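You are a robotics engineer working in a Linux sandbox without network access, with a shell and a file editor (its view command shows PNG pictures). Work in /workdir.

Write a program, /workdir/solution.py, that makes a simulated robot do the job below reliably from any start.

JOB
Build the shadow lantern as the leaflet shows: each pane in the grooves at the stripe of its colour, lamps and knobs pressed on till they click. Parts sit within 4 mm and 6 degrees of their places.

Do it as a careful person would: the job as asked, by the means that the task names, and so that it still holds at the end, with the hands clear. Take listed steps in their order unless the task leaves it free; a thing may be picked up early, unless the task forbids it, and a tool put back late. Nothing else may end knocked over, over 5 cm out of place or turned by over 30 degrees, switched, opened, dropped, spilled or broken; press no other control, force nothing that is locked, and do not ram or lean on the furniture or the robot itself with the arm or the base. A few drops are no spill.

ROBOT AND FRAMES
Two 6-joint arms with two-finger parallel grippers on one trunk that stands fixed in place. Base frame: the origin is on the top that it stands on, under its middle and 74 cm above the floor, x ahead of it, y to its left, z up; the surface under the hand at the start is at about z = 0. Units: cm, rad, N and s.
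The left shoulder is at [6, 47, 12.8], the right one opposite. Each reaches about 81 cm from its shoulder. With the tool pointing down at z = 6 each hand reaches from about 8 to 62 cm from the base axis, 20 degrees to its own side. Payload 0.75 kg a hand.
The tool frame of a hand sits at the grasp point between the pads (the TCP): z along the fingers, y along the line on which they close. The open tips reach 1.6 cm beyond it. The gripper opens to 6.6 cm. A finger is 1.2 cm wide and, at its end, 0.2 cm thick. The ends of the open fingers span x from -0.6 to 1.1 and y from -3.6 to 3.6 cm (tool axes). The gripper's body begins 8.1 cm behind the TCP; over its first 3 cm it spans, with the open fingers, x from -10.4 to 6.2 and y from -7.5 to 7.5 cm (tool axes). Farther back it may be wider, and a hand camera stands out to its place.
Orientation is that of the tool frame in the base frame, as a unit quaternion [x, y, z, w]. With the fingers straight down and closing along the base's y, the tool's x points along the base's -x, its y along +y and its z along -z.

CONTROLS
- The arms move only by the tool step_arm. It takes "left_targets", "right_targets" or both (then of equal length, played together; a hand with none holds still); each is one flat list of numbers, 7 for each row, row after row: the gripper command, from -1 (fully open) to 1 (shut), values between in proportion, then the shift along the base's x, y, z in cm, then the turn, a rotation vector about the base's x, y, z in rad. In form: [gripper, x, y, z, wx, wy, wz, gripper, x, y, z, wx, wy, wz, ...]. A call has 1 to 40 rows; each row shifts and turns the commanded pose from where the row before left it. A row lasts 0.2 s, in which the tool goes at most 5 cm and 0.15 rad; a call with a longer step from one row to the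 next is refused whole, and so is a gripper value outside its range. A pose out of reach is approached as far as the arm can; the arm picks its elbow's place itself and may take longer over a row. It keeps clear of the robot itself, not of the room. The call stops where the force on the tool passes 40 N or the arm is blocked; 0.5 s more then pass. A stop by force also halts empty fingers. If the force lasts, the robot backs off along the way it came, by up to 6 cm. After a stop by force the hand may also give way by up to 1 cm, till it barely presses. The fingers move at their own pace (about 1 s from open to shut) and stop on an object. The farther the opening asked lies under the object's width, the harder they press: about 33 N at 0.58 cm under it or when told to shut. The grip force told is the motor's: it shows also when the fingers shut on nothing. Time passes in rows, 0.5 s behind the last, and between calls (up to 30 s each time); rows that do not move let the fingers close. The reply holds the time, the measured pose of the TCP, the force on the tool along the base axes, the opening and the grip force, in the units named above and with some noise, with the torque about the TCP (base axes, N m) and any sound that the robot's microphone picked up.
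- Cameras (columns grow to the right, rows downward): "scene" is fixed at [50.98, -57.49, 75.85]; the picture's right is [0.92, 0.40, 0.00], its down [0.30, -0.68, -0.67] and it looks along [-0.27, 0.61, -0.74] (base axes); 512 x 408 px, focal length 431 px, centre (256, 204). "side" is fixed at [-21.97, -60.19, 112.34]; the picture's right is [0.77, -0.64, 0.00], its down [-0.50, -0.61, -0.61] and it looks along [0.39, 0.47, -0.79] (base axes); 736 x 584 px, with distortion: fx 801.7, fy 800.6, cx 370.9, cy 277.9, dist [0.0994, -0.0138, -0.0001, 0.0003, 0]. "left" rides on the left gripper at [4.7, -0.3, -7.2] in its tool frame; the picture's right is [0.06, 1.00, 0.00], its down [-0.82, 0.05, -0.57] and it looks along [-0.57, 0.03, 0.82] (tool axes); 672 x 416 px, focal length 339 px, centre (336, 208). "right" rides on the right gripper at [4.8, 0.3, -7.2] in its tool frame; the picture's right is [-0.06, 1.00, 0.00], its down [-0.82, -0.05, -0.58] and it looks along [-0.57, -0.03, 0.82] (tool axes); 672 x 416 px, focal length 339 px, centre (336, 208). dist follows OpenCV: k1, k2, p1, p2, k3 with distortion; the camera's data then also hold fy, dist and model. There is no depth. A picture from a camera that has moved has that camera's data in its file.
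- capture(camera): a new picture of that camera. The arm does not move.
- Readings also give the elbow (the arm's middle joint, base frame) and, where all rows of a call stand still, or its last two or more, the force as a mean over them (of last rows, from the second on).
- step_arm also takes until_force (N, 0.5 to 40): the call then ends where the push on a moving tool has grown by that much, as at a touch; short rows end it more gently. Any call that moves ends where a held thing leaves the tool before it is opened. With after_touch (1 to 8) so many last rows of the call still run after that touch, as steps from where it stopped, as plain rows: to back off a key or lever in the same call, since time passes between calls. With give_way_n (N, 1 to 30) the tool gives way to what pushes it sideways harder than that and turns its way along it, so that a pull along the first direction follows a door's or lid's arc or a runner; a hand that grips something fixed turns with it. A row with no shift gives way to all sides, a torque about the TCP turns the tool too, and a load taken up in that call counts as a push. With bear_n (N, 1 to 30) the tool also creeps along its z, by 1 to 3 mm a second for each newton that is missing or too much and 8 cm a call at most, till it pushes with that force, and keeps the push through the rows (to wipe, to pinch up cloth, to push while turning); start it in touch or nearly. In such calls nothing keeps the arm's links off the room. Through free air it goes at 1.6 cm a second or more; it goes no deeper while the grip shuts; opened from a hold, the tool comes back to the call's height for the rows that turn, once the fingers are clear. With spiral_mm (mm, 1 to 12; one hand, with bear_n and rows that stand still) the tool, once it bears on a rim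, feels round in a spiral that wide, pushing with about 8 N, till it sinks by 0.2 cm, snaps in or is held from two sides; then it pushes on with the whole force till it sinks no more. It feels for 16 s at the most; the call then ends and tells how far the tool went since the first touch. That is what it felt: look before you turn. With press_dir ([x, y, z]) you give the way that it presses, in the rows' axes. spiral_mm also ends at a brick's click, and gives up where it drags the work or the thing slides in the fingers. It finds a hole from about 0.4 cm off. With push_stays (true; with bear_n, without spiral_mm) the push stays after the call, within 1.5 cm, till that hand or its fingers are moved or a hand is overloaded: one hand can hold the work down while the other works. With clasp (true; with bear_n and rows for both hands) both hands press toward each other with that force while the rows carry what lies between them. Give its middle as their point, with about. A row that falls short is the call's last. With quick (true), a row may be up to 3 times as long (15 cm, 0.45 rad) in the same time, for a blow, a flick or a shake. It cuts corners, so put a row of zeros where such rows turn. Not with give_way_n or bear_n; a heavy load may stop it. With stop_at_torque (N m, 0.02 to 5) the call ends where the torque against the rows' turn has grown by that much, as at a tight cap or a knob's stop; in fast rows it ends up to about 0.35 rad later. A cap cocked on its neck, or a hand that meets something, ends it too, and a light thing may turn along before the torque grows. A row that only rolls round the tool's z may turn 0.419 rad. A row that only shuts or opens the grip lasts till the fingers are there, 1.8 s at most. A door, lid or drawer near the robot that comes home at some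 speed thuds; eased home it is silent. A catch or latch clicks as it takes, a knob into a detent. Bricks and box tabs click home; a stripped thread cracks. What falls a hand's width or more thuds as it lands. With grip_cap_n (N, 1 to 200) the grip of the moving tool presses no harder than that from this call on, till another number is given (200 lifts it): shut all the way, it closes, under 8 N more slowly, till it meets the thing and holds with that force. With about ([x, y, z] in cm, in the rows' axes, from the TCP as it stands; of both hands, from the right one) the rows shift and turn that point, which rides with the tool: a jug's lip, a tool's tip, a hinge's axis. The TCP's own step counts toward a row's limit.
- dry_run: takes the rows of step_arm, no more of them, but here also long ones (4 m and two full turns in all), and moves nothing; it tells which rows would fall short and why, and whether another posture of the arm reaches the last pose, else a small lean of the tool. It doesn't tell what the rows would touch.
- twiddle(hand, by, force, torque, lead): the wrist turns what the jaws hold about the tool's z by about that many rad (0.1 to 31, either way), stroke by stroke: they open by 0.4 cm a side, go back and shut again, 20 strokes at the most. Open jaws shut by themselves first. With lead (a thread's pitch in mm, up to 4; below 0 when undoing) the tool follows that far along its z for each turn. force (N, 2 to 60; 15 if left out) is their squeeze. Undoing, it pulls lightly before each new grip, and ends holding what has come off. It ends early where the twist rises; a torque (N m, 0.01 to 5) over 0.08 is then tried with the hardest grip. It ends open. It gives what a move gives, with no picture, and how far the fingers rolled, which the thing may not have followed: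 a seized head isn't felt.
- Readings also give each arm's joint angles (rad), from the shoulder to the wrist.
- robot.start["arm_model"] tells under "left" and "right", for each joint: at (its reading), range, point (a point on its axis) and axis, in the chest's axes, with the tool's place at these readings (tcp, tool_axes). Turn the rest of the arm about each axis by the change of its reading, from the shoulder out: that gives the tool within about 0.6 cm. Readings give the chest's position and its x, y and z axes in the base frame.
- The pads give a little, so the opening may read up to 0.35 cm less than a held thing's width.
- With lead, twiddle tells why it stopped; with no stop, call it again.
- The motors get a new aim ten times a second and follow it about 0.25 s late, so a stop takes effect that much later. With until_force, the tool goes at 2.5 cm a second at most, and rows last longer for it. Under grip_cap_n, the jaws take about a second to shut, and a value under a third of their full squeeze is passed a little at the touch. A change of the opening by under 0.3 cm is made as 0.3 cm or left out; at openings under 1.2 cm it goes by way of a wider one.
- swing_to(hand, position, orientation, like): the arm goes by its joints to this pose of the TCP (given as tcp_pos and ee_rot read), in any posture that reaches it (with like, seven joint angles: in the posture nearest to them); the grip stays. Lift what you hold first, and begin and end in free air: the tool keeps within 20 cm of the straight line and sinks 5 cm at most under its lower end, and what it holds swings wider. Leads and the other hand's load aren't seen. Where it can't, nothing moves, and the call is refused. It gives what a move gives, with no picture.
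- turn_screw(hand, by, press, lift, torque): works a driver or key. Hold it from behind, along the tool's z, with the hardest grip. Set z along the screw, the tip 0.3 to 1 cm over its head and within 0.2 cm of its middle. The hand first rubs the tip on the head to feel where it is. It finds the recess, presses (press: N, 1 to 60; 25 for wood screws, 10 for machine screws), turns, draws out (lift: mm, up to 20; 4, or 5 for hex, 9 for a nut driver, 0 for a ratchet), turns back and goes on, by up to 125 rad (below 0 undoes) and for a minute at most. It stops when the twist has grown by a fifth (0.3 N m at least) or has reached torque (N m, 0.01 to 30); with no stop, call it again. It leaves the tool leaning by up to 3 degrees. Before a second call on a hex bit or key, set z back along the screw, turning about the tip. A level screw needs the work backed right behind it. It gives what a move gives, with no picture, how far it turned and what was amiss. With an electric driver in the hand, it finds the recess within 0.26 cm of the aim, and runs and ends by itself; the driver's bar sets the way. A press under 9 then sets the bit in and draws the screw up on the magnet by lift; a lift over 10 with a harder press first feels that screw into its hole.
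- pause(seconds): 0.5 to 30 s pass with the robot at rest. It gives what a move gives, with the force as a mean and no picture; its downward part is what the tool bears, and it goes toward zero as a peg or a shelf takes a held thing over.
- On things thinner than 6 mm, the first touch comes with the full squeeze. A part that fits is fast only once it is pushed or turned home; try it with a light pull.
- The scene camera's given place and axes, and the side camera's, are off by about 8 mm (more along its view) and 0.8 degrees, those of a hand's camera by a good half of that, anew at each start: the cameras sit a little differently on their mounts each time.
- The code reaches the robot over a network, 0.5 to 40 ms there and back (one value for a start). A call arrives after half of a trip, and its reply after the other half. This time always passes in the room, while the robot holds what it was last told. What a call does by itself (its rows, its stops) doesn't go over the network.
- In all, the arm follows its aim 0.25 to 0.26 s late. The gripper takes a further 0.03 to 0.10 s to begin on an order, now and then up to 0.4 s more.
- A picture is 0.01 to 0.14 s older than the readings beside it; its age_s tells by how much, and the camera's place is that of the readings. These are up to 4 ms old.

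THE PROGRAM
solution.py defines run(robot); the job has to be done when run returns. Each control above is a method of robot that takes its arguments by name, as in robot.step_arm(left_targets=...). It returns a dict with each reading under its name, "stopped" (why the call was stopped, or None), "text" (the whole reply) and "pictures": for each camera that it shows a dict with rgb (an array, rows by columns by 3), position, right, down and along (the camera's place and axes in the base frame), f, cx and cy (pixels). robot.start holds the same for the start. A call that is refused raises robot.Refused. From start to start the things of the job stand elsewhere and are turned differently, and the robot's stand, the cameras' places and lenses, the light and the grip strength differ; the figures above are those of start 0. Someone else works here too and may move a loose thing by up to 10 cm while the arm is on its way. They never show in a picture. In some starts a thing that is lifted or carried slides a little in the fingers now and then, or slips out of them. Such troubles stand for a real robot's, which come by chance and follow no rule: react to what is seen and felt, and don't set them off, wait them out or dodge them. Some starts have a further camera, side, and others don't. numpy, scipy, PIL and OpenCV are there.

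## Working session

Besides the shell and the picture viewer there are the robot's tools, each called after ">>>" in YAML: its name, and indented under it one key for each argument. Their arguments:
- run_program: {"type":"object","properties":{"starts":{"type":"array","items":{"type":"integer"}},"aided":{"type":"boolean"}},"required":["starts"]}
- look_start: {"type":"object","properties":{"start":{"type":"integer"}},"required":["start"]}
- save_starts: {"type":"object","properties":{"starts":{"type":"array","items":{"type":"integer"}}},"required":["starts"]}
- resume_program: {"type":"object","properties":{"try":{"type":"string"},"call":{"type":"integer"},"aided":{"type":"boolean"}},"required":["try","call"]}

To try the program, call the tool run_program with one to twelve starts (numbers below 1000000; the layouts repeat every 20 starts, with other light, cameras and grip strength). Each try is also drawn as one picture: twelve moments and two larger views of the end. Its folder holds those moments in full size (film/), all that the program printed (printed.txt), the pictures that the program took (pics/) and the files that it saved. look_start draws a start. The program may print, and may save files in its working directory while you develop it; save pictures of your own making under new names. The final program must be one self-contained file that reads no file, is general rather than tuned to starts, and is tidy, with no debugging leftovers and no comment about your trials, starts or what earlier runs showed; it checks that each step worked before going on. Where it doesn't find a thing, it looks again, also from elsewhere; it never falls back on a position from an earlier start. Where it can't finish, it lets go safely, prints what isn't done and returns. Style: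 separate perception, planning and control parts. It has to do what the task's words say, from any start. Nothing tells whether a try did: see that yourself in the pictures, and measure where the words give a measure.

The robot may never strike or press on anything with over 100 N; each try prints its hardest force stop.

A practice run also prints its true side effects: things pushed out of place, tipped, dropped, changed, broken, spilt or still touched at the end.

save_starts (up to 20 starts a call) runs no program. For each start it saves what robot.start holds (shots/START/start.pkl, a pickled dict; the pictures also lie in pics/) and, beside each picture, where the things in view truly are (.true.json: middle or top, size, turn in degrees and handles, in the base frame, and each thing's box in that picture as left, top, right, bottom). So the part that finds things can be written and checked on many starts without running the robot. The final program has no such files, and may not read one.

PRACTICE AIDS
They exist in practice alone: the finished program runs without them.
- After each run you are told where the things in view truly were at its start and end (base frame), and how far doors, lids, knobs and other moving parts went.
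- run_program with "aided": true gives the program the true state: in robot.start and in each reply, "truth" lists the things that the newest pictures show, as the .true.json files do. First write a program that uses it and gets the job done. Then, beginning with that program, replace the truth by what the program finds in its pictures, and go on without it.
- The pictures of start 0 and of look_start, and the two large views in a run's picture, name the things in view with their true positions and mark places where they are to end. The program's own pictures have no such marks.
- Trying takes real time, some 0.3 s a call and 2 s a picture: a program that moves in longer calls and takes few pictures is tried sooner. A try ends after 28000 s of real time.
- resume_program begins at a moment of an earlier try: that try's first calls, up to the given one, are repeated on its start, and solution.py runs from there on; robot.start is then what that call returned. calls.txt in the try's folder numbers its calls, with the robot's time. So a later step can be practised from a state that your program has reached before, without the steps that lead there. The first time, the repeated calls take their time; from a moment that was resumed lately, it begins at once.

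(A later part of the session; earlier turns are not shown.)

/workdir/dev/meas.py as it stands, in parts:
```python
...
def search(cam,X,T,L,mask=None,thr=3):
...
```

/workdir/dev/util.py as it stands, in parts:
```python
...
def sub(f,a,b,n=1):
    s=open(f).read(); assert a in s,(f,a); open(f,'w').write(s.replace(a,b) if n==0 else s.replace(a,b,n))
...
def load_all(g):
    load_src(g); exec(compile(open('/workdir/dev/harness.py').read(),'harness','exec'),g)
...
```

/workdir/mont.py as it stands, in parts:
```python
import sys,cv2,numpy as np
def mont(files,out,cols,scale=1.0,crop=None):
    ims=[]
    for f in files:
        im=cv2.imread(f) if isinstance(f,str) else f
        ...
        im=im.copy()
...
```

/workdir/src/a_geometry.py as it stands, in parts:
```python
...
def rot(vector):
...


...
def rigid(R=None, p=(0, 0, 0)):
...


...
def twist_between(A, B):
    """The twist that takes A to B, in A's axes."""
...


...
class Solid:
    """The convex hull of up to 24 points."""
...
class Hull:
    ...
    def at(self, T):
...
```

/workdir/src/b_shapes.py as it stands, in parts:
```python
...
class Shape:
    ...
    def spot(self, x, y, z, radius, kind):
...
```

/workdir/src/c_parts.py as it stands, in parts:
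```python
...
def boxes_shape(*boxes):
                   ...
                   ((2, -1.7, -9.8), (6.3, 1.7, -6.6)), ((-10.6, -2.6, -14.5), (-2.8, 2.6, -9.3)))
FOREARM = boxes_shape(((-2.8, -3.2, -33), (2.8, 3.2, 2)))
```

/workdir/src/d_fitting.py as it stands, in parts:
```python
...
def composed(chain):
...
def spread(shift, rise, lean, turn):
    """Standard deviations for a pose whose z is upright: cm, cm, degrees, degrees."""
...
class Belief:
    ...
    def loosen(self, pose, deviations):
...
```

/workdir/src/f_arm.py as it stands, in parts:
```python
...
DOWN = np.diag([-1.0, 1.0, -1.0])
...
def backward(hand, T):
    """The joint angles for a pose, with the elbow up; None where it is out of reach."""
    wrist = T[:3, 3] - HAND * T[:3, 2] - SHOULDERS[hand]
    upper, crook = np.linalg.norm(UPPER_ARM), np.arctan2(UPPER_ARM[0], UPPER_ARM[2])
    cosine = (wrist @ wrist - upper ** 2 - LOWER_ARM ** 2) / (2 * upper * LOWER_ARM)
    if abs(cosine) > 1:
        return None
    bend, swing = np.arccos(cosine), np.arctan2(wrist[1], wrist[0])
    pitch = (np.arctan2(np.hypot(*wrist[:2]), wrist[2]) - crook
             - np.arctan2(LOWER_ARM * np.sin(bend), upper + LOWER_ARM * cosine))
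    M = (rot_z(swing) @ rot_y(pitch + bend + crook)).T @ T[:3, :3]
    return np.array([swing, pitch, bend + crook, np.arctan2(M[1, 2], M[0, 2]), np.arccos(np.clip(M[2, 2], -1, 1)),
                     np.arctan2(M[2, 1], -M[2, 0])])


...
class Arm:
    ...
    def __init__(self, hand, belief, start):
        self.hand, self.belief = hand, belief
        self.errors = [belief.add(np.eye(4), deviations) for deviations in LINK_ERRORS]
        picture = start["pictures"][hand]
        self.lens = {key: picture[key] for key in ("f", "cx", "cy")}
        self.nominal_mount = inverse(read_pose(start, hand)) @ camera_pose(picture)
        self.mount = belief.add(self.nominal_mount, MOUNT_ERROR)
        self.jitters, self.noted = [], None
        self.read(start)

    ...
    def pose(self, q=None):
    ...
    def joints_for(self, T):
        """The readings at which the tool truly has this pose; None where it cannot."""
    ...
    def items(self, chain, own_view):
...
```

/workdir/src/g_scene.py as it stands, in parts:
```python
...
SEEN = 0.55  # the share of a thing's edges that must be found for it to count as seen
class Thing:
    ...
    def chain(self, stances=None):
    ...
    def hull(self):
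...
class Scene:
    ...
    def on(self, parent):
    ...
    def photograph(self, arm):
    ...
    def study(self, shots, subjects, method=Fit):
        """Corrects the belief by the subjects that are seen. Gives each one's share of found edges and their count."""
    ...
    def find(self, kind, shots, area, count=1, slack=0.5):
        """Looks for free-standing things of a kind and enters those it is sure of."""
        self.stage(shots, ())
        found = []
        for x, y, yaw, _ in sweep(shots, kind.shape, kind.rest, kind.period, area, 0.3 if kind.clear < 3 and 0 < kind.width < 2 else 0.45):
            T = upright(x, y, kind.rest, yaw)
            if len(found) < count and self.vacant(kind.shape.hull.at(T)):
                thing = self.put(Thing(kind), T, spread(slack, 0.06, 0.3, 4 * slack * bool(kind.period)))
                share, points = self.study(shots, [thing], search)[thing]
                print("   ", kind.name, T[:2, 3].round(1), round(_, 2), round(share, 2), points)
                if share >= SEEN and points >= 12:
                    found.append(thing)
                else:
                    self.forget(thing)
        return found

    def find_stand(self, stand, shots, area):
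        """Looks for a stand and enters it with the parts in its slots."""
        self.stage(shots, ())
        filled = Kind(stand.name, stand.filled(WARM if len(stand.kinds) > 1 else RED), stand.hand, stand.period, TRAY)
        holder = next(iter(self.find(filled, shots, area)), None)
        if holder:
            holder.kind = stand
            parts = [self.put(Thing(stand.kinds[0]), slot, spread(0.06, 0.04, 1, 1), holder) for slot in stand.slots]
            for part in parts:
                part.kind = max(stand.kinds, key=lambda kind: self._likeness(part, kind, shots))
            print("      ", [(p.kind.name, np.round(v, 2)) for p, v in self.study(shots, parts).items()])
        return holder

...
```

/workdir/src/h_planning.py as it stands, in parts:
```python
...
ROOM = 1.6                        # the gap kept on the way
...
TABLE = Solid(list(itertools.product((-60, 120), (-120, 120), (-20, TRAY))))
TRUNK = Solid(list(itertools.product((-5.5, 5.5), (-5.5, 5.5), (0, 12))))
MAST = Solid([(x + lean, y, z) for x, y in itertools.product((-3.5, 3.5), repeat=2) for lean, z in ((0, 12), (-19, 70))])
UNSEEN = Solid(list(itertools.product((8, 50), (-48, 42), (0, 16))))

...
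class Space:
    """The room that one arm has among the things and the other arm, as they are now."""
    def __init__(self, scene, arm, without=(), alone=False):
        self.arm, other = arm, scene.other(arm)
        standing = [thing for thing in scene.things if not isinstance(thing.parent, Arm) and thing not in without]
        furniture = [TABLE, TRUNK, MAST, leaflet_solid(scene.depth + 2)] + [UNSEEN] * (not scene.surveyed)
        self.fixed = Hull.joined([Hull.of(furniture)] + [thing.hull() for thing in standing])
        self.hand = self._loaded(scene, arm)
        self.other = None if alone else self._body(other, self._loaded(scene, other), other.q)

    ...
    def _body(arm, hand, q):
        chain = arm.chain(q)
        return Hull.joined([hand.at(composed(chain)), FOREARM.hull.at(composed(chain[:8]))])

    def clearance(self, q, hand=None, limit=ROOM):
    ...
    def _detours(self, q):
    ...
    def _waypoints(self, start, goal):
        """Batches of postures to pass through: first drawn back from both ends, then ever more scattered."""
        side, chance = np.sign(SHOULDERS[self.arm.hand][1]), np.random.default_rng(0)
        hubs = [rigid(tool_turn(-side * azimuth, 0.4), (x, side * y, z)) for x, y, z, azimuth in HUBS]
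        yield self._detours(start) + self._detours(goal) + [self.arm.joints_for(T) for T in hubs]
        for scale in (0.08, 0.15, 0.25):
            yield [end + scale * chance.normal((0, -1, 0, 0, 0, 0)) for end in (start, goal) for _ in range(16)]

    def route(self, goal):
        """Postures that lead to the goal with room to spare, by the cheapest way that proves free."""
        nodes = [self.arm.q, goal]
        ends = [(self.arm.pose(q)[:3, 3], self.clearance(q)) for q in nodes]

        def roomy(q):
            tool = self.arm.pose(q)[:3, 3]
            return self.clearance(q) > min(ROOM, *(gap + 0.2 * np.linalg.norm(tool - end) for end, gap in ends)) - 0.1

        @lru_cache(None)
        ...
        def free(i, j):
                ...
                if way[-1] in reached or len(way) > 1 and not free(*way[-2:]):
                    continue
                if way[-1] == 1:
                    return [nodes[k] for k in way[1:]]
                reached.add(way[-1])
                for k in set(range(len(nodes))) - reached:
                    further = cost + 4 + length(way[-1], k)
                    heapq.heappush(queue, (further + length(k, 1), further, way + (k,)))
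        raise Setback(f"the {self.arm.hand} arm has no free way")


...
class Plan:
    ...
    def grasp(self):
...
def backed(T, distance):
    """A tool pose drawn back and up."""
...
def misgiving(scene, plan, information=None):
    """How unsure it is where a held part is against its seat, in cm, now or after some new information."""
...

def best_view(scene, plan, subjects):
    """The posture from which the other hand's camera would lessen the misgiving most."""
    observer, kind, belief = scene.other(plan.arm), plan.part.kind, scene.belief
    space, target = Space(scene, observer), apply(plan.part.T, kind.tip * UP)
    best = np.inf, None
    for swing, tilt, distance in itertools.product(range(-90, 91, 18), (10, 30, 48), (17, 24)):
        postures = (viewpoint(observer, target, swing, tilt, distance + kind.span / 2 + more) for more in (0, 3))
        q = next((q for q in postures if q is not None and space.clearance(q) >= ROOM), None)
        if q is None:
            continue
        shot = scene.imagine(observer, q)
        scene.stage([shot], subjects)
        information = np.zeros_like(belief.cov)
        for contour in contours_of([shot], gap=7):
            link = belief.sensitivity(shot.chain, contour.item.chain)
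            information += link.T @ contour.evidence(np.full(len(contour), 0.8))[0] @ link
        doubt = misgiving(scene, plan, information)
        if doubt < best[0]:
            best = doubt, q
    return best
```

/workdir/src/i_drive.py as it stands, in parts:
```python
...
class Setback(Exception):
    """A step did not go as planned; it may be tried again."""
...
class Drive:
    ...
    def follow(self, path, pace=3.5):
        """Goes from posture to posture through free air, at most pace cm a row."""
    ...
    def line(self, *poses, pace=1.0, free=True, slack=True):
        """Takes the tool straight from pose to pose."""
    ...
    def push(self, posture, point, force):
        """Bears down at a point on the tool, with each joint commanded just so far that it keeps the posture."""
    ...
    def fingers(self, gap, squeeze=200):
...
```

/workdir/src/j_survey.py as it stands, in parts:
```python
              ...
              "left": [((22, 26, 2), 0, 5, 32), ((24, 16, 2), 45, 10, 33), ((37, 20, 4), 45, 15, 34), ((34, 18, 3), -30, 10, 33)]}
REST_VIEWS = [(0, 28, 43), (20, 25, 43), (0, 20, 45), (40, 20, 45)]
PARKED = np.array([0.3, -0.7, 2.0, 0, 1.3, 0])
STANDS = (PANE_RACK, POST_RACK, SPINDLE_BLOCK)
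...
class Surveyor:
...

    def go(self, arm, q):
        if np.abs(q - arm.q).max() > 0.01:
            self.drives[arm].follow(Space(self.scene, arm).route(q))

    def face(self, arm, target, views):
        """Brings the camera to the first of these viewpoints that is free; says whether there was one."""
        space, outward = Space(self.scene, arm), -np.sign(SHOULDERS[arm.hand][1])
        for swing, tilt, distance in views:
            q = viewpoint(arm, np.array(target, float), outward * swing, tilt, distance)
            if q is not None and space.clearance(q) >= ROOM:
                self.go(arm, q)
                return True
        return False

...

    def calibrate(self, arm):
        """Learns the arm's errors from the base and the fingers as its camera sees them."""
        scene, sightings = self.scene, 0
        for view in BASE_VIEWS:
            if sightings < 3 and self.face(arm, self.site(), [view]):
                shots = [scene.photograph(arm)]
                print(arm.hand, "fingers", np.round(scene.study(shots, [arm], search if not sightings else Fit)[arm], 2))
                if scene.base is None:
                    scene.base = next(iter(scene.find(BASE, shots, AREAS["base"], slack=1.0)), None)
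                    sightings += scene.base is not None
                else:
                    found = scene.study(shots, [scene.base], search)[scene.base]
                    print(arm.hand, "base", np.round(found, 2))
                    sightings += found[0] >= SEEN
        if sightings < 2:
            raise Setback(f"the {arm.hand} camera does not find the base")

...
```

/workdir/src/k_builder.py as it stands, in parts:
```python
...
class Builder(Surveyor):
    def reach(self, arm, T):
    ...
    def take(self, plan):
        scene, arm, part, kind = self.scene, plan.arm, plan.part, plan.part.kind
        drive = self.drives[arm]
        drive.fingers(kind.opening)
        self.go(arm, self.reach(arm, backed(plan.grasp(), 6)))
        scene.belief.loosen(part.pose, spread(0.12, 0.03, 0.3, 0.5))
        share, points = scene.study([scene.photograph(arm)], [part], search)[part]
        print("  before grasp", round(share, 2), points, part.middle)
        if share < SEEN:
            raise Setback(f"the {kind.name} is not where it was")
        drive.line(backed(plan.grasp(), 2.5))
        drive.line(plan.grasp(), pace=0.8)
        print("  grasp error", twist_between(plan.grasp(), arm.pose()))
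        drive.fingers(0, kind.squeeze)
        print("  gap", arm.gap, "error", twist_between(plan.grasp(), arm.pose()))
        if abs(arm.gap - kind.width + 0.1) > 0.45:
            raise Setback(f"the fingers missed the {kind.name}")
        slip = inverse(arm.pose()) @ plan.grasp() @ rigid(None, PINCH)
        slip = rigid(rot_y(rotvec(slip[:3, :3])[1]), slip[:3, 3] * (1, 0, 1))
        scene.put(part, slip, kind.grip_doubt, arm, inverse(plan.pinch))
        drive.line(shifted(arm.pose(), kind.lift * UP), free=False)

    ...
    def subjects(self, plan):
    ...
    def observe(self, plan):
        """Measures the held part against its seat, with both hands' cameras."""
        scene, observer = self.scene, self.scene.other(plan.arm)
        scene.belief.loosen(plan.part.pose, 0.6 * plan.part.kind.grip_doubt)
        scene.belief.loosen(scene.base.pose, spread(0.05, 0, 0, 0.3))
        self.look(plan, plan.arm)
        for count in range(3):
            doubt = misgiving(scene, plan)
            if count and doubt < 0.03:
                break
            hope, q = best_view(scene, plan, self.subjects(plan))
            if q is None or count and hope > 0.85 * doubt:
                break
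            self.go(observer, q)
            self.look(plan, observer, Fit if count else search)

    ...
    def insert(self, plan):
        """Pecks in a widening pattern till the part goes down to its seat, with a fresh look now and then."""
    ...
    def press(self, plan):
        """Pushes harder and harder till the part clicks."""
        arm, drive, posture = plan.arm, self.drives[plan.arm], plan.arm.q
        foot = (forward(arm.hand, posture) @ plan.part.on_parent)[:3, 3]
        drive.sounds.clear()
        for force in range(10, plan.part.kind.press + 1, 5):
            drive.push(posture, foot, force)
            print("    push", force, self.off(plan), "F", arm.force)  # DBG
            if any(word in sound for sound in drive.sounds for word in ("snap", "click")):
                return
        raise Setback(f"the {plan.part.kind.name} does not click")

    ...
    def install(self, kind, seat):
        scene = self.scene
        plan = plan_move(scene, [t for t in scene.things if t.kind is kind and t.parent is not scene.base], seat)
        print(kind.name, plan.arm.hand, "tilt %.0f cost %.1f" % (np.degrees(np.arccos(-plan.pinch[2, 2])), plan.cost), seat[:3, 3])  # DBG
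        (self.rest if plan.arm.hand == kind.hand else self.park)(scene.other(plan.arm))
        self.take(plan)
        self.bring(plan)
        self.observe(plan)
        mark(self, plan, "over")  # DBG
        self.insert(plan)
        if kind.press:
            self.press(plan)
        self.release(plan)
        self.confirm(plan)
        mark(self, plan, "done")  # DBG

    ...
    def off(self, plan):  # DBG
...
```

View /workdir/v/a.png

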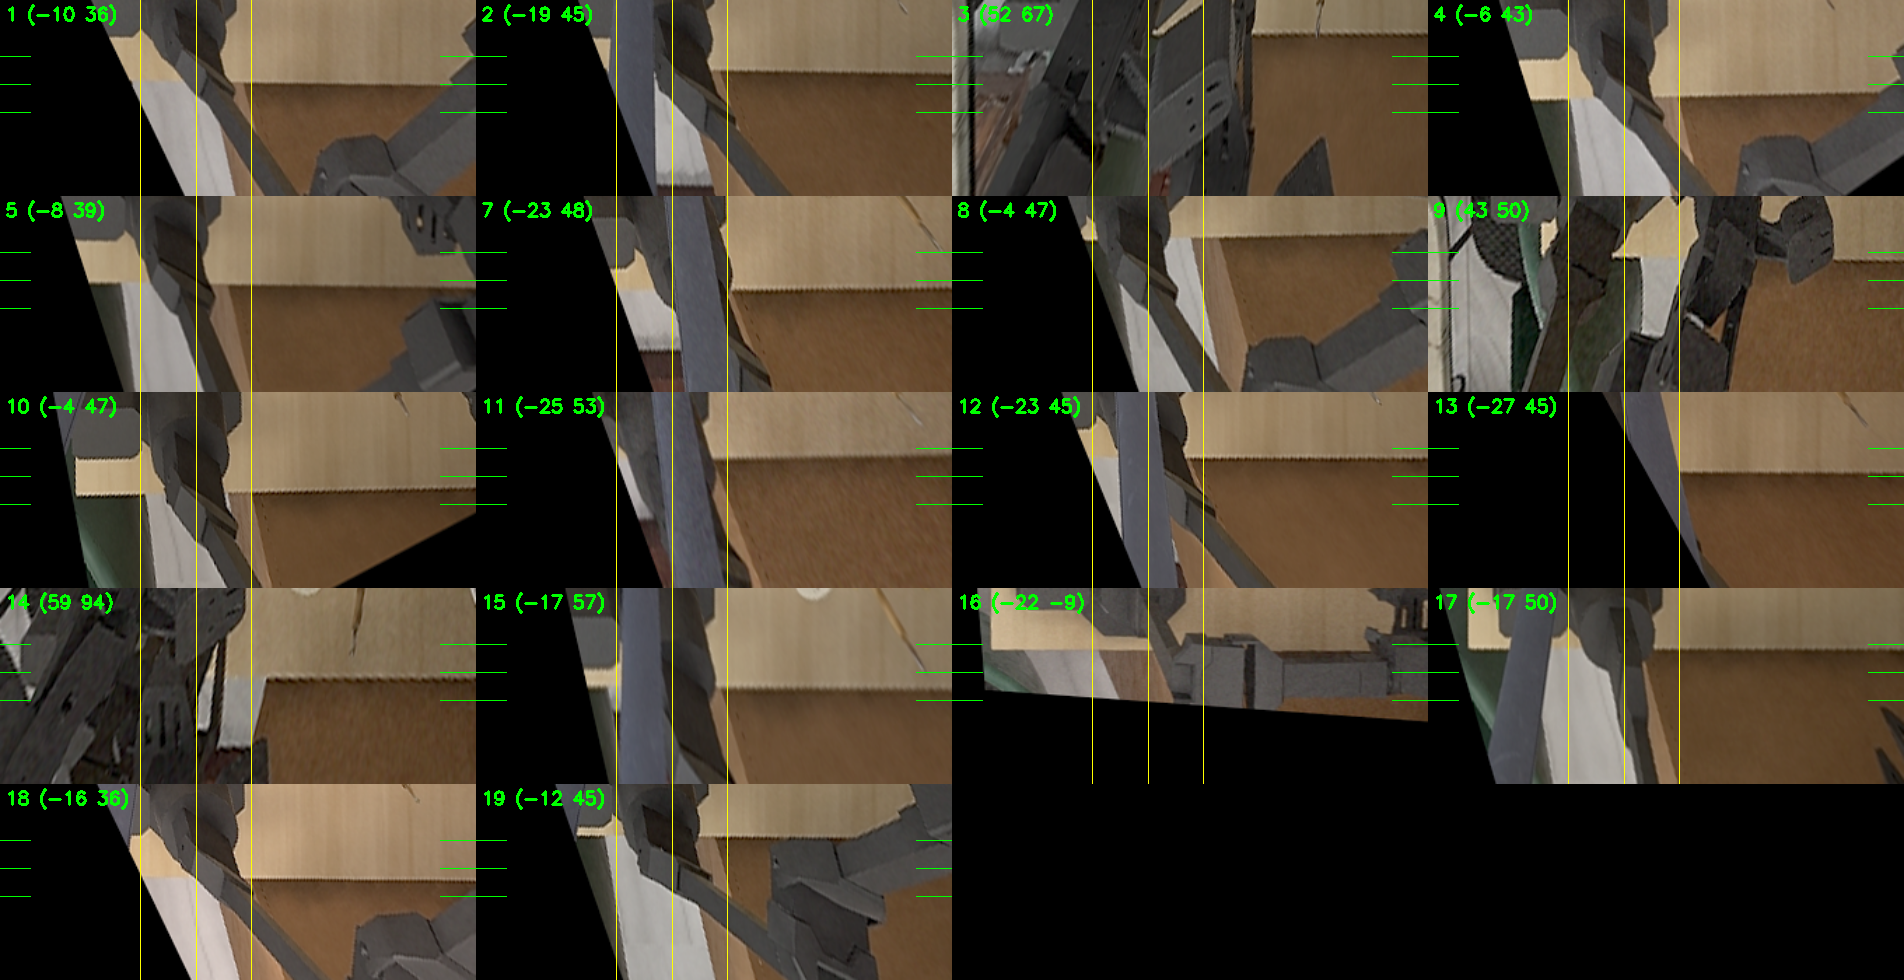

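```bash
cd /workdir; cat > dev/j2.py <<'E'
from util import *; load_all(globals())
st,log=pickle.load(open(f'runs/{sys.argv[1]}/log.pkl','rb')); h='right'
aim=rigid(DOWN,st[h+'_tcp_pos'])
for n,name,kw,r in log:
    if name!='step_arm' or h+'_targets' not in kw: continue
    for row in np.reshape(kw[h+'_targets'],(-1,7)):
        aim=rigid(rot(row[4:])@aim[:3,:3],aim[:3,3]+row[1:4])
        if n==int(sys.argv[2]): print(backward(h,aim).round(2),aim[:3,3].round(1))
E
python3 dev/j2.py 025_start4 89 | awk 'NR%3==1'; grep -l "leant" runs/*/out.txt; python3 - <<'E'
import pickle,numpy as np
for s in range(20):
    st=pickle.load(open(f'/workdir/shots/{s}/start.pkl','rb')); print(s,st['right_tcp_pos'],np.round(st['right_joint angles'],2),st['left_tcp_pos'])
E
python3 - <<'E'
import pickle,glob
for f in sorted(glob.glob('/workdir/runs/*/log.pkl')):
    st,log=pickle.load(open(f,'rb'))
    for n,name,kw,r in log:
        for l in r['text'].split('\n'):
            if 'leant' in l or 'touched' in l or 'struck' in l: print(f.split('/')[-2],n,l[:120],r.get('right_joint angles'))
E
```

```text
[ 1.49 -0.22  2.61 -1.56  0.47  2.06] [ 17.5 -16.    8.4]
[ 1.64 -0.5   2.6  -1.28  0.74  1.78] [ 16.9 -18.6  16.2]
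[ 1.82 -0.85  2.58 -0.95  1.07  1.45] [ 15.  -25.2  20.5]
[ 1.86 -0.92  2.58 -0.85  1.15  1.35] [ 14.4 -27.   20.5]
[ 1.77 -0.91  2.52 -0.73  1.18  1.15] [ 14.8 -28.   20.7]
[ 1.6  -0.91  2.42 -0.51  1.24  0.78] [ 14.7 -29.3  21.6]
[ 1.43 -0.9   2.32 -0.28  1.29  0.42] [ 13.9 -29.9  23.3]
[ 1.34 -0.89  2.26 -0.16  1.33  0.21] [ 13.2 -29.9  24.6]
[ 1.33 -0.9   2.27 -0.15  1.32  0.2 ] [ 13.2 -30.   24.6]
runs/025_start4/out.txt
0 [28.01, -6.96, 24.74] [1.07 0.38 0.   0.98 0.   1.8  1.06] [33.46, 25.07, 27.22]
1 [34.03, -9.13, 21.78] [0.93 0.42 0.   1.02 0.   1.72 0.93] [30.51, 17.81, 26.66]
2 [34.91, -5.23, 21.65] [0.96 0.61 0.   0.7  0.   1.85 0.96] [34.49, 23.49, 21.86]
3 [34.94, -4.92, 21.73] [0.97 0.63 0.   0.66 0.   1.87 0.96] [29.89, 18.9, 25.85]
4 [34.89, -5.44, 21.65] [0.96 0.6  0.   0.72 0.   1.84 0.96] [28.92, 20.35, 28.29]
5 [27.75, -7.91, 26.89] [1.06 0.36 0.   0.93 0.   1.86 1.06] [35.67, 21.68, 21.85]
6 [34.33, -8.16, 21.77] [0.94 0.47 0.   0.95 0.   1.75 0.94] [36.78, 19.7, 21.85]
7 [34.93, -5.0, 21.61] [0.97 0.63 0.   0.67 0.   1.86 0.96] [35.61, 21.74, 21.81]
8 [34.73, -6.0, 21.74] [0.96 0.57 0.   0.77 0.   1.82 0.95] [43.15, 35.66, 21.93]
9 [33.67, -10.59, 24.26] [0.92 0.38 0.   1.   0.   1.78 0.92] [30.74, 17.44, 24.8]
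10 [34.71, -6.23, 21.62] [0.96 0.56 0.   0.79 0.   1.81 0.95] [33.31, 25.24, 24.16]
11 [28.83, -1.5, 21.65] [1.1  0.62 0.   0.68 0.   1.86 1.1 ] [32.13, 26.83, 27.86]
12 [34.96, -4.59, 21.77] [0.97 0.65 0.   0.62 0.   1.88 0.97] [30.47, 17.94, 27.24]
13 [34.84, -5.73, 21.76] [0.96 0.59 0.   0.74 0.   1.83 0.96] [34.47, 23.54, 21.98]
14 [28.41, -5.02, 24.35] [1.08 0.47 0.   0.86 0.   1.83 1.08] [29.6, 29.62, 32.41]
15 [34.14, -8.66, 21.66] [0.94 0.44 0.   0.99 0.   1.73 0.93] [31.11, 16.75, 25.49]
16 [39.54, -47.08, 20.33] [ 0.   -0.07  0.    1.73 -0.    1.49 -0.  ] [36.37, 35.21, 30.47]
17 [39.58, -46.98, 20.35] [ 0.   -0.06  0.    1.73 -0.    1.49  0.  ] [30.8, 37.97, 29.75]
18 [34.73, -6.29, 21.66] [0.96 0.55 0.   0.8  0.   1.8  0.95] [36.07, 21.04, 21.82]
19 [28.95, 0.09, 21.75] [1.12 0.75 0.   0.44 0.   1.97 1.11] [29.72, 29.47, 31.59]Traceback (most recent call last):
  File "<stdin>", line 3, in <module>
ValueError: too many values to unpack (expected 2)
```

```bash
cd /workdir; python3 - <<'E'
import sys; sys.path[:0]=['dev']
from util import *
sub('src/h_planning.py','UNSEEN = ','CABINET = Solid(list(itertools.product((11, 90), (-100, -55), (0, 90))))  # past the table\'s right end\nUNSEEN = ')
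sub('src/h_planning.py','[TABLE, TRUNK, MAST, leaflet','[TABLE, TRUNK, MAST, CABINET, leaflet')
sub('src/h_planning.py','FOREARM.hull.at(composed(chain[:8]))])','FOREARM.hull.at(composed(chain[:8])), ELBOW.hull.at(composed(chain[:6]))])')
sub('src/c_parts.py','FOREARM = boxes_shape(((-2.8, -3.2, -33), (2.8, 3.2, 2)))','FOREARM = boxes_shape(((-2.8, -3.2, -33), (2.8, 3.2, 2)))\nELBOW = boxes_shape(((-8, -5.5, -8), (2.5, 5.5, 2.5)))')
sub('src/k_builder.py','        drive.sounds.clear()\n        for force in range(10, plan.part.kind.press + 1, 5):\n            drive.push(posture, foot, force)\n            print("    push", force, self.off(plan), "F", arm.force)  # DBG\n            if any(word in sound for sound in drive.sounds for word in ("snap", "click")):\n                return\n',
'        for force in range(10, plan.part.kind.press + 1, 5):\n            drive.push(posture, foot, force)\n            print("    push", force, self.off(plan), "F", arm.force)  # DBG\n            if any(word in sound for sound in drive.sounds for word in ("snap", "click")):\n                return\n')
sub('src/k_builder.py','        self.insert(plan)\n','        self.drives[plan.arm].sounds.clear()\n        self.insert(plan)\n')
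E
ls runs/025_start3/pics | tail -4; ls runs/025_start3/*.pkl; cp runs/025_start3/pics/$(ls runs/025_start3/pics | grep png | tail -1) v/a.png
```

```text
187_right.json
187_right.png
193_right.json
193_right.png
runs/025_start3/log.pkl
runs/025_start3/s100.pkl
runs/025_start3/s115.pkl
runs/025_start3/s129.pkl
runs/025_start3/s144.pkl
runs/025_start3/s159.pkl
runs/025_start3/s46.pkl
runs/025_start3/s58.pkl
runs/025_start3/s74.pkl
```

View /workdir/v/a.png

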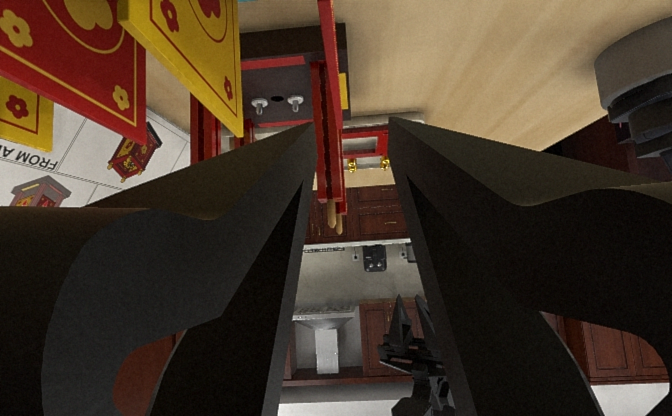

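```bash
cd /workdir; cat dev/t7.py; python3 - <<'E'
import sys; sys.path[:0]=['dev']
from util import *
sub('src/k_builder.py','''        self.go(arm, self.reach(arm, backed(plan.grasp(), 6)))
        scene.belief.loosen(part.pose, spread(0.12, 0.03, 0.3, 0.5))
        share, points = scene.study([scene.photograph(arm)], [part], search)[part]
        print("  before grasp", round(share, 2), points, part.middle)
        if share < SEEN:
            raise Setback(f"the {kind.name} is not where it was")
        drive.line(backed(plan.grasp(), 2.5))
        drive.line(plan.grasp(), pace=0.8)
        print("  grasp error", twist_between(plan.grasp(), arm.pose()))
        drive.fingers(0, kind.squeeze)
        print("  gap", arm.gap, "error", twist_between(plan.grasp(), arm.pose()))
''','''        self.go(arm, self.reach(arm, backed(plan.grasp(), 6)))
        if not self.spot(arm, part):
            if not self.inspect(arm, part):
                raise Setback(f"the {kind.name} is not where it was")
            self.go(arm, self.reach(arm, backed(plan.grasp(), 6)))
        drive.line(backed(plan.grasp(), 2.5))
        drive.line(plan.grasp(), pace=0.8)
        print("  grasp error", twist_between(plan.grasp(), arm.pose()), end="")  # DBG
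        drive.fingers(0, kind.squeeze)
        print("  gap", arm.gap, "error", twist_between(plan.grasp(), arm.pose()))  # DBG
''')
sub('src/j_survey.py','''    def calibrate(self, arm):''','''    def spot(self, arm, thing):
        """Whether the camera sees a thing about where it was, which corrects its place."""
        scene, stand = self.scene, thing.parent
        group = [stand] + scene.on(stand) if stand and stand.kind in STANDS else [thing]
        for member in group:
            scene.belief.loosen(member.pose, spread(0.03, 0.02, 0.4, 0.4) if member.parent else spread(0.12, 0.03, 0.2, 0.5))
        found = scene.study([scene.photograph(arm)], group, search)
        print("  spot", thing.kind.name, [np.round(v, 2).tolist() for v in found.values()], thing.middle)  # DBG
        return found[thing][0] >= SEEN

    def inspect(self, arm, thing):
        """Looks for a thing at its known place from one side after another."""
        return any(self.face(arm, thing.middle, [view]) and self.spot(arm, thing) for view in CLOSE_VIEWS)

    def calibrate(self, arm):''')
sub('src/j_survey.py','REST_VIEWS =','CLOSE_VIEWS = [(25, 15, 27), (-25, 15, 27), (0, 30, 32), (50, 30, 32)]\nREST_VIEWS =')
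sub('src/j_survey.py','''                print(arm.hand, "fingers", np.round(scene.study(shots, [arm], search if not sightings else Fit)[arm], 2))
''','''                found = scene.study(shots, [arm], Fit if sightings else search)
                print(arm.hand, "fingers", np.round(found[arm], 2))  # DBG
''')
sub('src/j_survey.py','print(arm.hand, "base", np.round(found, 2))','print(arm.hand, "base", np.round(found, 2))  # DBG')
sub('src/g_scene.py','round(share, 2), points)','round(share, 2), points)  # DBG')
sub('src/g_scene.py','''            print("      ", [(p.kind.name, np.round(v, 2)) for p, v in self.study(shots, parts).items()])
''','''            found = self.study(shots, parts)
            print("      ", [(p.kind.name, np.round(v, 2)) for p, v in found.items()])  # DBG
''')
E
export OMP_NUM_THREADS=1 OPENBLAS_NUM_THREADS=1; (python3 dev/t7.py 3 4 8 12 > /tmp/t7a.txt 2>&1 &  python3 dev/t7.py 16 17 19 1 > /tmp/t7b.txt 2>&1; wait); cat /tmp/t7a.txt /tmp/t7b.txt | cut -c1-260
```

```text
from util import *; load_all(globals())
import time,traceback
exec(open('dev/t3.py').read().split("if __name__")[0].split('\n',1)[1])
# kinematic rehearsal of the whole job: perfect arms, no pictures
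def mark(*a): pass
def _play(self,legs,free,slack=True):
    self.arm.q=legs[-1][-1]; self.rows=getattr(self,'rows',0)+sum(map(len,legs))
Drive._play=_play; Drive.relax=lambda s:None
def _push(s,*a): s.sounds.append('snap')
Drive.push=_push
def _fingers(s,gap,squeeze=200): s.arm.gap=gap or CUR.width-.12
Drive.fingers=_fingers
Scene.photograph=lambda s,arm: s._shot(arm.lens,arm,{e:e.stance() for e in s.arms.values()})
def _study(s,shots,subjects,method=None):
    s.stage(shots,subjects); b=s.belief; I=np.zeros_like(b.cov); n={t:0 for t in subjects}
    for c in contours_of(shots):
        link=b.sensitivity(c.shot.chain,c.item.chain); I+=link.T@c.evidence(np.full(len(c),.8))[0]@link; n[c.item.owner]+=len(c)
    b.cov=b.informed(I); return {t:(1.0*(k>0),k) for t,k in n.items()}
Scene.study=_study
def rehearse(n,verbose=False):
    global CUR
    sc=true_scene(n); job=Builder(sc.robot); job.scene=sc; arms=list(sc.arms.values()); job.drives={a:Drive(None,a,arms,sc.robot.start) for a in arms}
    out=[]; so=sys.stdout; t0=time.time()
    for a in arms: job.rest(a); sc.study([sc.photograph(a)],[sc.base,a])
    for kind,seat in job.agenda():
        CUR=kind; buf=_io.StringIO(); sys.stdout=buf
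        try:
            job.install(kind,seat); d=re.findall(r'doubt ([\d.]+)',buf.getvalue()); out.append(f"{kind.name[:2]}{len(d)}:{d[-1][1:4]}")
        except Setback as e:
            out.append(f'[{kind.name}: {e} @{[f.name for f in traceback.extract_tb(e.__traceback__)][2:4]}]')
            if verbose: sys.stdout=so; print(buf.getvalue()); return job
            part=next((t for a in arms for t in sc.on(a)),None) or next(t for t in sc.things if t.kind is kind and t.parent is not sc.base)
            sc.put(part,seat,spread(.05,.05,.2,.3),sc.base)
            for a in arms: a.q=viewpoint(a,job.site(),0,28,43)
        sys.stdout=so
    print(n,sc.base.T[:2,3],round(np.degrees(yaw_of(sc.base.T))),' '.join(out),round(time.time()-t0),flush=True)
if __name__=='__main__':
    for n in map(int,sys.argv[1:]): rehearse(n)
3 [36.1 -0.7] 0 la2:.03 la2:.03 sp2:.02 dr2:.03 va2:.03 po4:.02 [post: the right arm has no free way @['observe', 'go']] po2:.02 po2:.02 re3:.04 ye3:.04 ye3:.04 re3:.04 to2:.05 kn2:.04 kn2:.04 kn2:.04 kn2:.03 34
4 [19.1 -6.3] -92 la2:.03 la2:.03 sp2:.03 dr2:.03 va2:.04 [post: the right arm has no free way @['observe', 'go']] [post: the right arm has no free way @['observe', 'go']] po2:.02 [post: the right arm has no free way @['observe', 'go']] ye3:.04 re3:.04 re3:.04
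8 [30.6  0.2] -8 la2:.03 la2:.02 sp2:.02 dr2:.03 va2:.04 po3:.02 po2:.02 po2:.02 [post: the right arm has no free way @['observe', 'go']] re3:.04 ye3:.04 ye3:.04 re3:.05 to2:.05 kn2:.03 kn2:.04 kn2:.04 kn2:.03 34
12 [28.1 -4.3] -102 la2:.02 la2:.02 sp2:.02 dr2:.03 va3:.03 [post: the right arm has no free way @['observe', 'go']] [post: the right arm has no free way @['observe', 'go']] po2:.03 po1:.06 ye3:.05 re3:.04 re3:.04 ye3:.04 to2:.04 kn2:.04 [knob: the right arm h
16 [22.3 -0.4] -18 la2:.03 la2:.03 sp2:.02 dr2:.03 va2:.04 [post: the right arm has no free way @['observe', 'go']] [post: the right arm has no free way @['observe', 'go']] po2:.03 po2:.03 re3:.04 ye3:.05 ye3:.04 re4:.04 to2:.05 [knob: the right arm has no fre
17 [16.1  0.5] -83 la2:.03 la2:.03 sp2:.02 dr2:.03 va2:.03 [post: the right arm has no free way @['observe', 'go']] po2:.02 [post: the right arm has no free way @['observe', 'go']] po2:.03 ye3:.04 re3:.04 re3:.04 ye3:.04 to2:.05 kn2:.05 kn2:.04 kn2:.04 kn2:.04
19 [31.  -0.2] 94 la2:.03 la2:.03 sp2:.02 dr2:.03 va2:.04 po4:.02 [post: the right arm has no free way @['observe', 'go']] po2:.02 [post: the right arm has no free way @['observe', 'go']] ye4:.04 re3:.04 re3:.04 ye3:.04 to3:.04 kn2:.03 kn2:.04 kn2:.03 kn2:.04 
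1 [19.8 -4.7] -4 la2:.03 la2:.03 sp2:.02 dr2:.03 va2:.03 [post: the right arm has no free way @['observe', 'go']] [post: the right arm has no free way @['observe', 'go']] po2:.02 [post: the right arm has no free way @['observe', 'go']] re3:.04 ye3:.04 ye3:.05 
```

```bash
cd /workdir; python3 - <<'E'
import sys; sys.path[:0]=['dev']
from util import *
sub('src/h_planning.py','''        yield self._detours(start) + self._detours(goal) + [self.arm.joints_for(T) for T in hubs]
        for scale in (0.08, 0.15, 0.25):
            yield [end + scale * chance.normal((0, -1, 0, 0, 0, 0)) for end in (start, goal) for _ in range(16)]
''','''        swung = [np.r_[a[0], b[1:]] + (0, 0, -unbend, 0, 0, 0) for a, b in ((start, goal), (goal, start)) for unbend in (0, 0.25, 0.5)]
        yield self._detours(start) + self._detours(goal) + swung + [self.arm.joints_for(T) for T in hubs]
        for scale in (0.08, 0.15, 0.25):
            yield [end + scale * chance.normal((0, -0.5, -0.5, 0, 0, 0)) for end in (start, goal) for _ in range(16)]
''')
sub('src/h_planning.py','''def best_view(scene, plan, subjects):
    """The posture from which the other hand's camera would lessen the misgiving most."""''','''def ranked_views(scene, plan, subjects):
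    """Postures of the other arm, each with the misgiving that its camera would leave; the best first."""''')
sub('src/h_planning.py','''    best = np.inf, None
''','''    views = []
''')
sub('src/h_planning.py','''        doubt = misgiving(scene, plan, information)
        if doubt < best[0]:
            best = doubt, q
    return best
''','''        views.append((misgiving(scene, plan, information), q))
    return sorted(views, key=lambda view: view[0])
''')
sub('src/k_builder.py','''            hope, q = best_view(scene, plan, self.subjects(plan))
            if q is None or count and hope > 0.85 * doubt:
                break
            self.go(observer, q)
''','''            views = [q for hope, q in ranked_views(scene, plan, self.subjects(plan)) if hope < 0.85 * doubt or not count]
            if not any(self.try_going(observer, q) for q in views[:6]):
                break
''')
sub('src/j_survey.py','''    def go(self, arm, q):
        if np.abs(q - arm.q).max() > 0.01:
            self.drives[arm].follow(Space(self.scene, arm).route(q))
''','''    def try_going(self, arm, q):
        """Takes an arm to a posture if there is a free way; says whether there was one."""
        path = Space(self.scene, arm).route(q)
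        if path and np.abs(q - arm.q).max() > 0.01:
            self.drives[arm].follow(path)
        if not path: print("  no way", arm.hand, arm.q, q)  # DBG
        return bool(path)

    def go(self, arm, q):
        if not self.try_going(arm, q):
            raise Setback(f"the {arm.hand} arm has no free way")
''')
sub('src/j_survey.py','''            if q is not None and space.clearance(q) >= ROOM:
                self.go(arm, q)
                return True''','''            if q is not None and space.clearance(q) >= ROOM and self.try_going(arm, q):
                return True''')
sub('src/h_planning.py','''        raise Setback(f"the {self.arm.hand} arm has no free way")
''','''        return None
''')
sub('src/h_planning.py','by the cheapest way that proves free."""','by the cheapest way that proves free, if any."""')
sub('dev/t7.py','''out.append(f"{kind.name[:2]}{len(d)}:{d[-1][1:4]}")''','''out.append(f"{kind.name[:2]}{len(d)}:{d[-1][1:4]}"+'!'*buf.getvalue().count('no way'))''')
E
export OMP_NUM_THREADS=1 OPENBLAS_NUM_THREADS=1; (python3 dev/t7.py 3 4 8 12 > /tmp/t7a.txt 2>&1 &  python3 dev/t7.py 16 17 19 1 > /tmp/t7b.txt 2>&1; wait); cat /tmp/t7a.txt /tmp/t7b.txt | cut -c1-360
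```

```text
3 [36.1 -0.7] 0 la2:.03 la2:.03 sp2:.02 dr2:.03 va2:.03 po4:.02 po3:.02! po2:.02 po2:.02 re3:.04 ye3:.04 ye3:.04 re3:.05 to2:.05 kn2:.04 kn2:.04 kn2:.04 kn2:.03 41
4 [19.1 -6.3] -92 la2:.03 la2:.03 sp2:.03 dr2:.03 va2:.04 po3:.05!!!!!!! po3:.03!!!!!!!!! po2:.02 po2:.03!! ye3:.04 re3:.04 re3:.04 ye3:.04 to2:.05 kn2:.04 kn2:.04!! kn2:.04 kn2:.03 68
8 [30.6  0.2] -8 la2:.03 la2:.02 sp2:.02 dr2:.03 va2:.04 po3:.02 po2:.02 po2:.02 po2:.02! re3:.04 ye3:.04 ye3:.04 re3:.05 to2:.05 kn2:.03 kn2:.04 kn2:.04 kn2:.03 43
12 [28.1 -4.3] -102 la2:.02 la2:.02 sp2:.02 dr2:.03 va3:.03 po3:.02 po2:.04!!!!! po2:.03 po1:.06 ye3:.05 re3:.04 re3:.05 ye3:.05 to2:.05 kn2:.04 kn3:.03!! [knob: the right arm cannot draw back @['rest']] kn2:.03 56
16 [22.3 -0.4] -18 la2:.03 la2:.03 sp2:.02 dr2:.03 va2:.04 po3:.03!!! po2:.02!!! po2:.03 po2:.03 re3:.04 ye2:.05 ye2:.05 re4:.05 to2:.05 kn3:.03! kn2:.04!!! kn2:.04 kn2:.03 65
17 [16.1  0.5] -83 la2:.03 la2:.03 sp2:.02 dr2:.03 va2:.03 po2:.03!! po2:.02 po1:.06! po2:.03 ye3:.04 re3:.04 re3:.04 ye3:.04 to2:.05 kn3:.04 kn2:.04 kn2:.04 kn2:.04 45
19 [31.  -0.2] 94 la2:.03 la2:.03 sp2:.02 dr2:.03 va2:.04 po4:.02 po2:.03!! po2:.02 po2:.02! ye3:.04 re3:.04 re3:.04 ye3:.04 to3:.04 kn2:.03 kn2:.04 kn2:.03 kn2:.03 46
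1 [19.8 -4.7] -4 la2:.03 la2:.03 sp2:.02 dr2:.03 va2:.03 po3:.03!!!!!!!!! po2:.03!!!!! po2:.02 po2:.04!! re3:.04 ye3:.04 ye3:.04 re3:.04 to2:.05 kn2:.04 kn2:.04 kn2:.03 kn2:.03 67
```

```bash
cd /workdir; python3 - <<'E'
import sys; sys.path[:0]=['dev']
from util import *
sub('src/h_planning.py','(11, 90), (-100, -55)','(12.5, 90), (-100, -56.5)')
sub('src/c_parts.py','((-8, -5.5, -8), (2.5, 5.5, 2.5))','((-8, -5.2, -8), (2.5, 5.2, 2.5))')
sub('src/h_planning.py','''        swung = [np.r_[a[0], b[1:]] + (0, 0, -unbend, 0, 0, 0) for a, b in ((start, goal), (goal, start)) for unbend in (0, 0.25, 0.5)]
        yield self._detours(start) + self._detours(goal) + swung + [self.arm.joints_for(T) for T in hubs]
''','''        yield self._detours(start) + self._detours(goal) + [self.arm.joints_for(T) for T in hubs] + self.arm.trail[-8:]
        yield [end + (side * swing, 0, -lift, 0, 0, 0) for end in (start, goal) for swing in (0, 0.25, 0.5, 0.75) for lift in (0.2, 0.45, 0.7)]
''')
sub('src/h_planning.py','for scale in (0.08, 0.15, 0.25):','for scale in (0.1, 0.2):')
sub('src/f_arm.py','self.jitters, self.noted = [], None','self.jitters, self.noted, self.trail = [], None, []')
sub('src/j_survey.py','''            self.drives[arm].follow(path)
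''','''            arm.trail += [arm.q, *path[:-1]]
            self.drives[arm].follow(path)
''')
E
export OMP_NUM_THREADS=1 OPENBLAS_NUM_THREADS=1; (python3 dev/t7.py 3 4 8 12 > /tmp/t7a.txt 2>&1 &  python3 dev/t7.py 16 17 19 1 > /tmp/t7b.txt 2>&1; wait); cat /tmp/t7a.txt /tmp/t7b.txt | cut -c1-360
```

```text
3 [36.1 -0.7] 0 la2:.03 la2:.03 sp2:.02 dr2:.03 va2:.03 po4:.02 po3:.02 po2:.02 po2:.02 re3:.04 ye3:.04 ye3:.04 re3:.05 to2:.05 kn2:.04 kn2:.03 kn2:.04 kn2:.03 35
4 [19.1 -6.3] -92 la2:.03 la2:.03 sp2:.03 dr2:.03 va2:.04 po3:.02 po3:.03!!!!!!!!! po2:.02 po2:.03!! ye3:.04 re3:.04 re3:.04 ye3:.04 to2:.05 kn2:.04 kn2:.04!! kn2:.03 kn2:.03 62
8 [30.6  0.2] -8 la2:.03 la2:.02 sp2:.02 dr2:.03 va2:.04 po3:.02 po2:.02 po2:.02 po2:.02 re3:.04 ye3:.04 ye3:.04 re3:.04 to2:.05 kn2:.03 kn2:.03 kn2:.04 kn2:.03 41
12 [28.1 -4.3] -102 la2:.02 la2:.02 sp2:.02 dr2:.03 va3:.03 po3:.02 po3:.02!!!! po2:.03 po1:.06 ye3:.05 re3:.04 re3:.05 ye3:.05 to2:.05 kn2:.03 kn2:.03 kn2:.03!! kn2:.03 47
16 [22.3 -0.4] -18 la2:.03 la2:.03 sp2:.02 dr2:.03 va2:.04 po3:.03 po2:.02 po2:.03 po2:.03 re3:.04 ye3:.04 ye2:.05 re4:.04 to2:.05 kn2:.04 kn3:.03! [knob: the right arm cannot draw back @['rest']] kn2:.03 44
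17 [16.1  0.5] -83 la2:.03 la2:.03 sp2:.02 dr2:.03 va2:.04 po2:.02! po2:.02 po2:.05 po2:.02 ye3:.04 re3:.04 re3:.04 ye3:.04 to2:.05 kn2:.04 kn3:.03! kn2:.04 kn2:.04 49
19 [31.  -0.2] 94 la2:.03 la2:.03 sp2:.02 dr2:.03 va2:.04 po4:.02 po3:.02 po2:.02 po2:.02 ye3:.04 re3:.04 re3:.04 ye3:.04 to3:.04 kn2:.03 kn2:.03 kn2:.03 kn2:.03 40
1 [19.8 -4.7] -4 la2:.03 la2:.03 sp2:.02 dr2:.03 va2:.03 po3:.02 po2:.03!!!!!!! po2:.02 po2:.04!! re3:.04 ye3:.04 ye3:.04 re3:.04 to2:.05 kn2:.04 kn2:.04 kn2:.03 kn2:.03 52
```

```bash
cd /workdir; python3 - <<'E'
import sys; sys.path[:0]=['dev']
from util import *
sub('dev/t7.py','''        sys.stdout=so
    print(n''','''        sys.stdout=so
        if os.environ.get('V'): print(*[l for l in buf.getvalue().splitlines() if re.search(os.environ['V'],l)],sep='\\n')
    print(n''')
E
export OMP_NUM_THREADS=1 OPENBLAS_NUM_THREADS=1; (V='no way|cost' python3 dev/t7.py 4 > /tmp/t7a.txt 2>&1 &  V='no way|cost' python3 dev/t7.py 16  > /tmp/t7b.txt 2>&1; wait); cat /tmp/t7a.txt /tmp/t7b.txt | cut -c1-160
```

```text
lamp right tilt 10 cost 0.7 [-1.76  0.    2.78]
lamp right tilt 10 cost 0.8 [1.76 0.   2.78]
spindle right tilt 0 cost 0.0 [0.  0.  0.6]
drum right tilt 0 cost 0.0 [0. 0. 5.]
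vane wheel right tilt 0 cost 1.1 [ 0.  0. 12.]
post left tilt 25 cost 0.6 [4.91 4.91 0.6 ]
post left tilt 20 cost 0.4 [ 4.91 -4.91  0.6 ]
  no way right [ 1.221 -0.944  2.243  0.018  1.354 -0.038] [ 1.972 -0.14   2.516 -1.176  0.869  2.106]
  no way right [ 0.699  0.09   1.757  0.493  1.495 -1.998] [ 1.972 -0.14   2.516 -1.176  0.869  2.106]
  no way right [ 0.699  0.09   1.757  0.493  1.495 -1.998] [ 2.11   0.042  2.249 -0.916  1.193  2.211]
  no way right [ 0.699  0.09   1.757  0.493  1.495 -1.998] [ 2.232  0.03   2.206 -0.843  1.301  2.23 ]
  no way right [ 0.699  0.09   1.757  0.493  1.495 -1.998] [ 2.053 -0.16   2.049 -0.539  1.333  1.796]
  no way right [ 0.553 -0.588  2.76   1.069  0.864 -1.804] [ 1.972 -0.14   2.516 -1.176  0.869  2.106]
  no way right [ 0.553 -0.588  2.76   1.069  0.864 -1.804] [ 2.11   0.042  2.249 -0.916  1.193  2.211]
  no way right [ 0.553 -0.588  2.76   1.069  0.864 -1.804] [ 2.232  0.03   2.206 -0.843  1.301  2.23 ]
  no way right [ 0.553 -0.588  2.76   1.069  0.864 -1.804] [ 2.053 -0.16   2.049 -0.539  1.333  1.796]
post left tilt 5 cost 0.1 [-4.91  4.91  0.6 ]
post left tilt 0 cost 0.0 [-4.91 -4.91  0.6 ]
  no way right [ 1.221 -0.944  2.243  0.018  1.354 -0.038] [ 2.032 -0.032  2.283 -1.077  0.937  1.971]
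  no way right [ 0.832  0.802  0.945  0.714  1.844 -2.092] [ 2.032 -0.032  2.283 -1.077  0.937  1.971]
yellow pane right tilt 15 cost 1.0 [-4.91  0.    2.4 ]
red pane right tilt 15 cost 0.9 [0.   4.91 2.4 ]
red pane right tilt 15 cost 0.9 [-0.   -4.91  2.4 ]
yellow pane right tilt 15 cost 1.0 [4.91 0.   2.4 ]
top frame left tilt 0 cost 2.5 [ 0.    0.   13.28]
knob left tilt 25 cost 2.4 [ 4.91  4.91 14.08]
knob left tilt 20 cost 2.1 [ 4.91 -4.91 14.08]
  no way right [ 1.221 -0.944  2.243  0.018  1.354 -0.038] [ 2.041  0.072  1.723 -0.77   1.689  1.99 ]
  no way right [ 0.757  0.319  1.377  0.71   1.906 -2.085] [ 2.041  0.072  1.723 -0.77   1.689  1.99 ]
knob left tilt 5 cost 1.4 [-4.91  4.91 14.08]
knob left tilt 0 cost 1.2 [-4.91 -4.91 14.08]
4 [19.1 -6.3] -92 la2:.03 la2:.03 sp2:.03 dr2:.03 va2:.04 po3:.02 po3:.03!!!!!!!!! po2:.02 po2:.03!! ye3:.04 re3:.04 re3:.04 ye3:.04 to2:.05 kn2:.04 kn2:.04!! k
lamp right tilt 10 cost 0.7 [1.76 0.   2.78]
lamp right tilt 10 cost 0.8 [-1.76  0.    2.78]
spindle right tilt 0 cost 0.0 [0.  0.  0.6]
drum right tilt 5 cost 0.0 [0. 0. 5.]
vane wheel right tilt 0 cost 1.3 [ 0.  0. 12.]
post left tilt 20 cost 0.4 [ 4.91 -4.91  0.6 ]
post left tilt 5 cost 0.1 [-4.91 -4.91  0.6 ]
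post left tilt 0 cost 0.1 [4.91 4.91 0.6 ]
post left tilt 0 cost 0.1 [-4.91  4.91  0.6 ]
red pane left tilt 30 cost 3.4 [0.   4.91 2.4 ]
yellow pane right tilt 5 cost 0.8 [4.91 0.   2.4 ]
yellow pane right tilt 5 cost 1.0 [-4.91  0.    2.4 ]
red pane right tilt 0 cost 1.0 [-0.   -4.91  2.4 ]
top frame left tilt 10 cost 2.2 [ 0.    0.   13.28]
knob left tilt 15 cost 1.9 [ 4.91 -4.91 14.08]
knob left tilt 5 cost 1.4 [-4.91 -4.91 14.08]
  no way right [ 1.224 -0.715  2.157  0.005  1.211 -0.011] [ 1.888 -0.219  2.053 -0.876  1.102  1.508]
knob left tilt 0 cost 1.2 [ 4.91  4.91 14.08]
  no way right [ 1.888 -0.219  2.053 -0.876  1.102  1.508] [ 1.224 -0.715  2.157  0.005  1.211 -0.011]
  no way right [ 1.888 -0.219  2.053 -0.876  1.102  1.508] [ 0.694 -0.459  1.941  0.341  1.385 -0.907]
  no way right [ 1.888 -0.219  2.053 -0.876  1.102  1.508] [ 1.227 -0.521  1.844  0.003  1.47  -0.008]
  no way right [ 1.888 -0.219  2.053 -0.876  1.102  1.508] [ 0.601 -0.084  1.455  0.341  1.678 -1.279]
knob left tilt 0 cost 1.2 [-4.91  4.91 14.08]
16 [22.3 -0.4] -18 la2:.03 la2:.03 sp2:.02 dr2:.03 va2:.04 po3:.03 po2:.02 po2:.03 po2:.03 re3:.04 ye3:.04 ye2:.05 re4:.04 to2:.05 kn2:.04 kn3:.03! [knob: the r
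```

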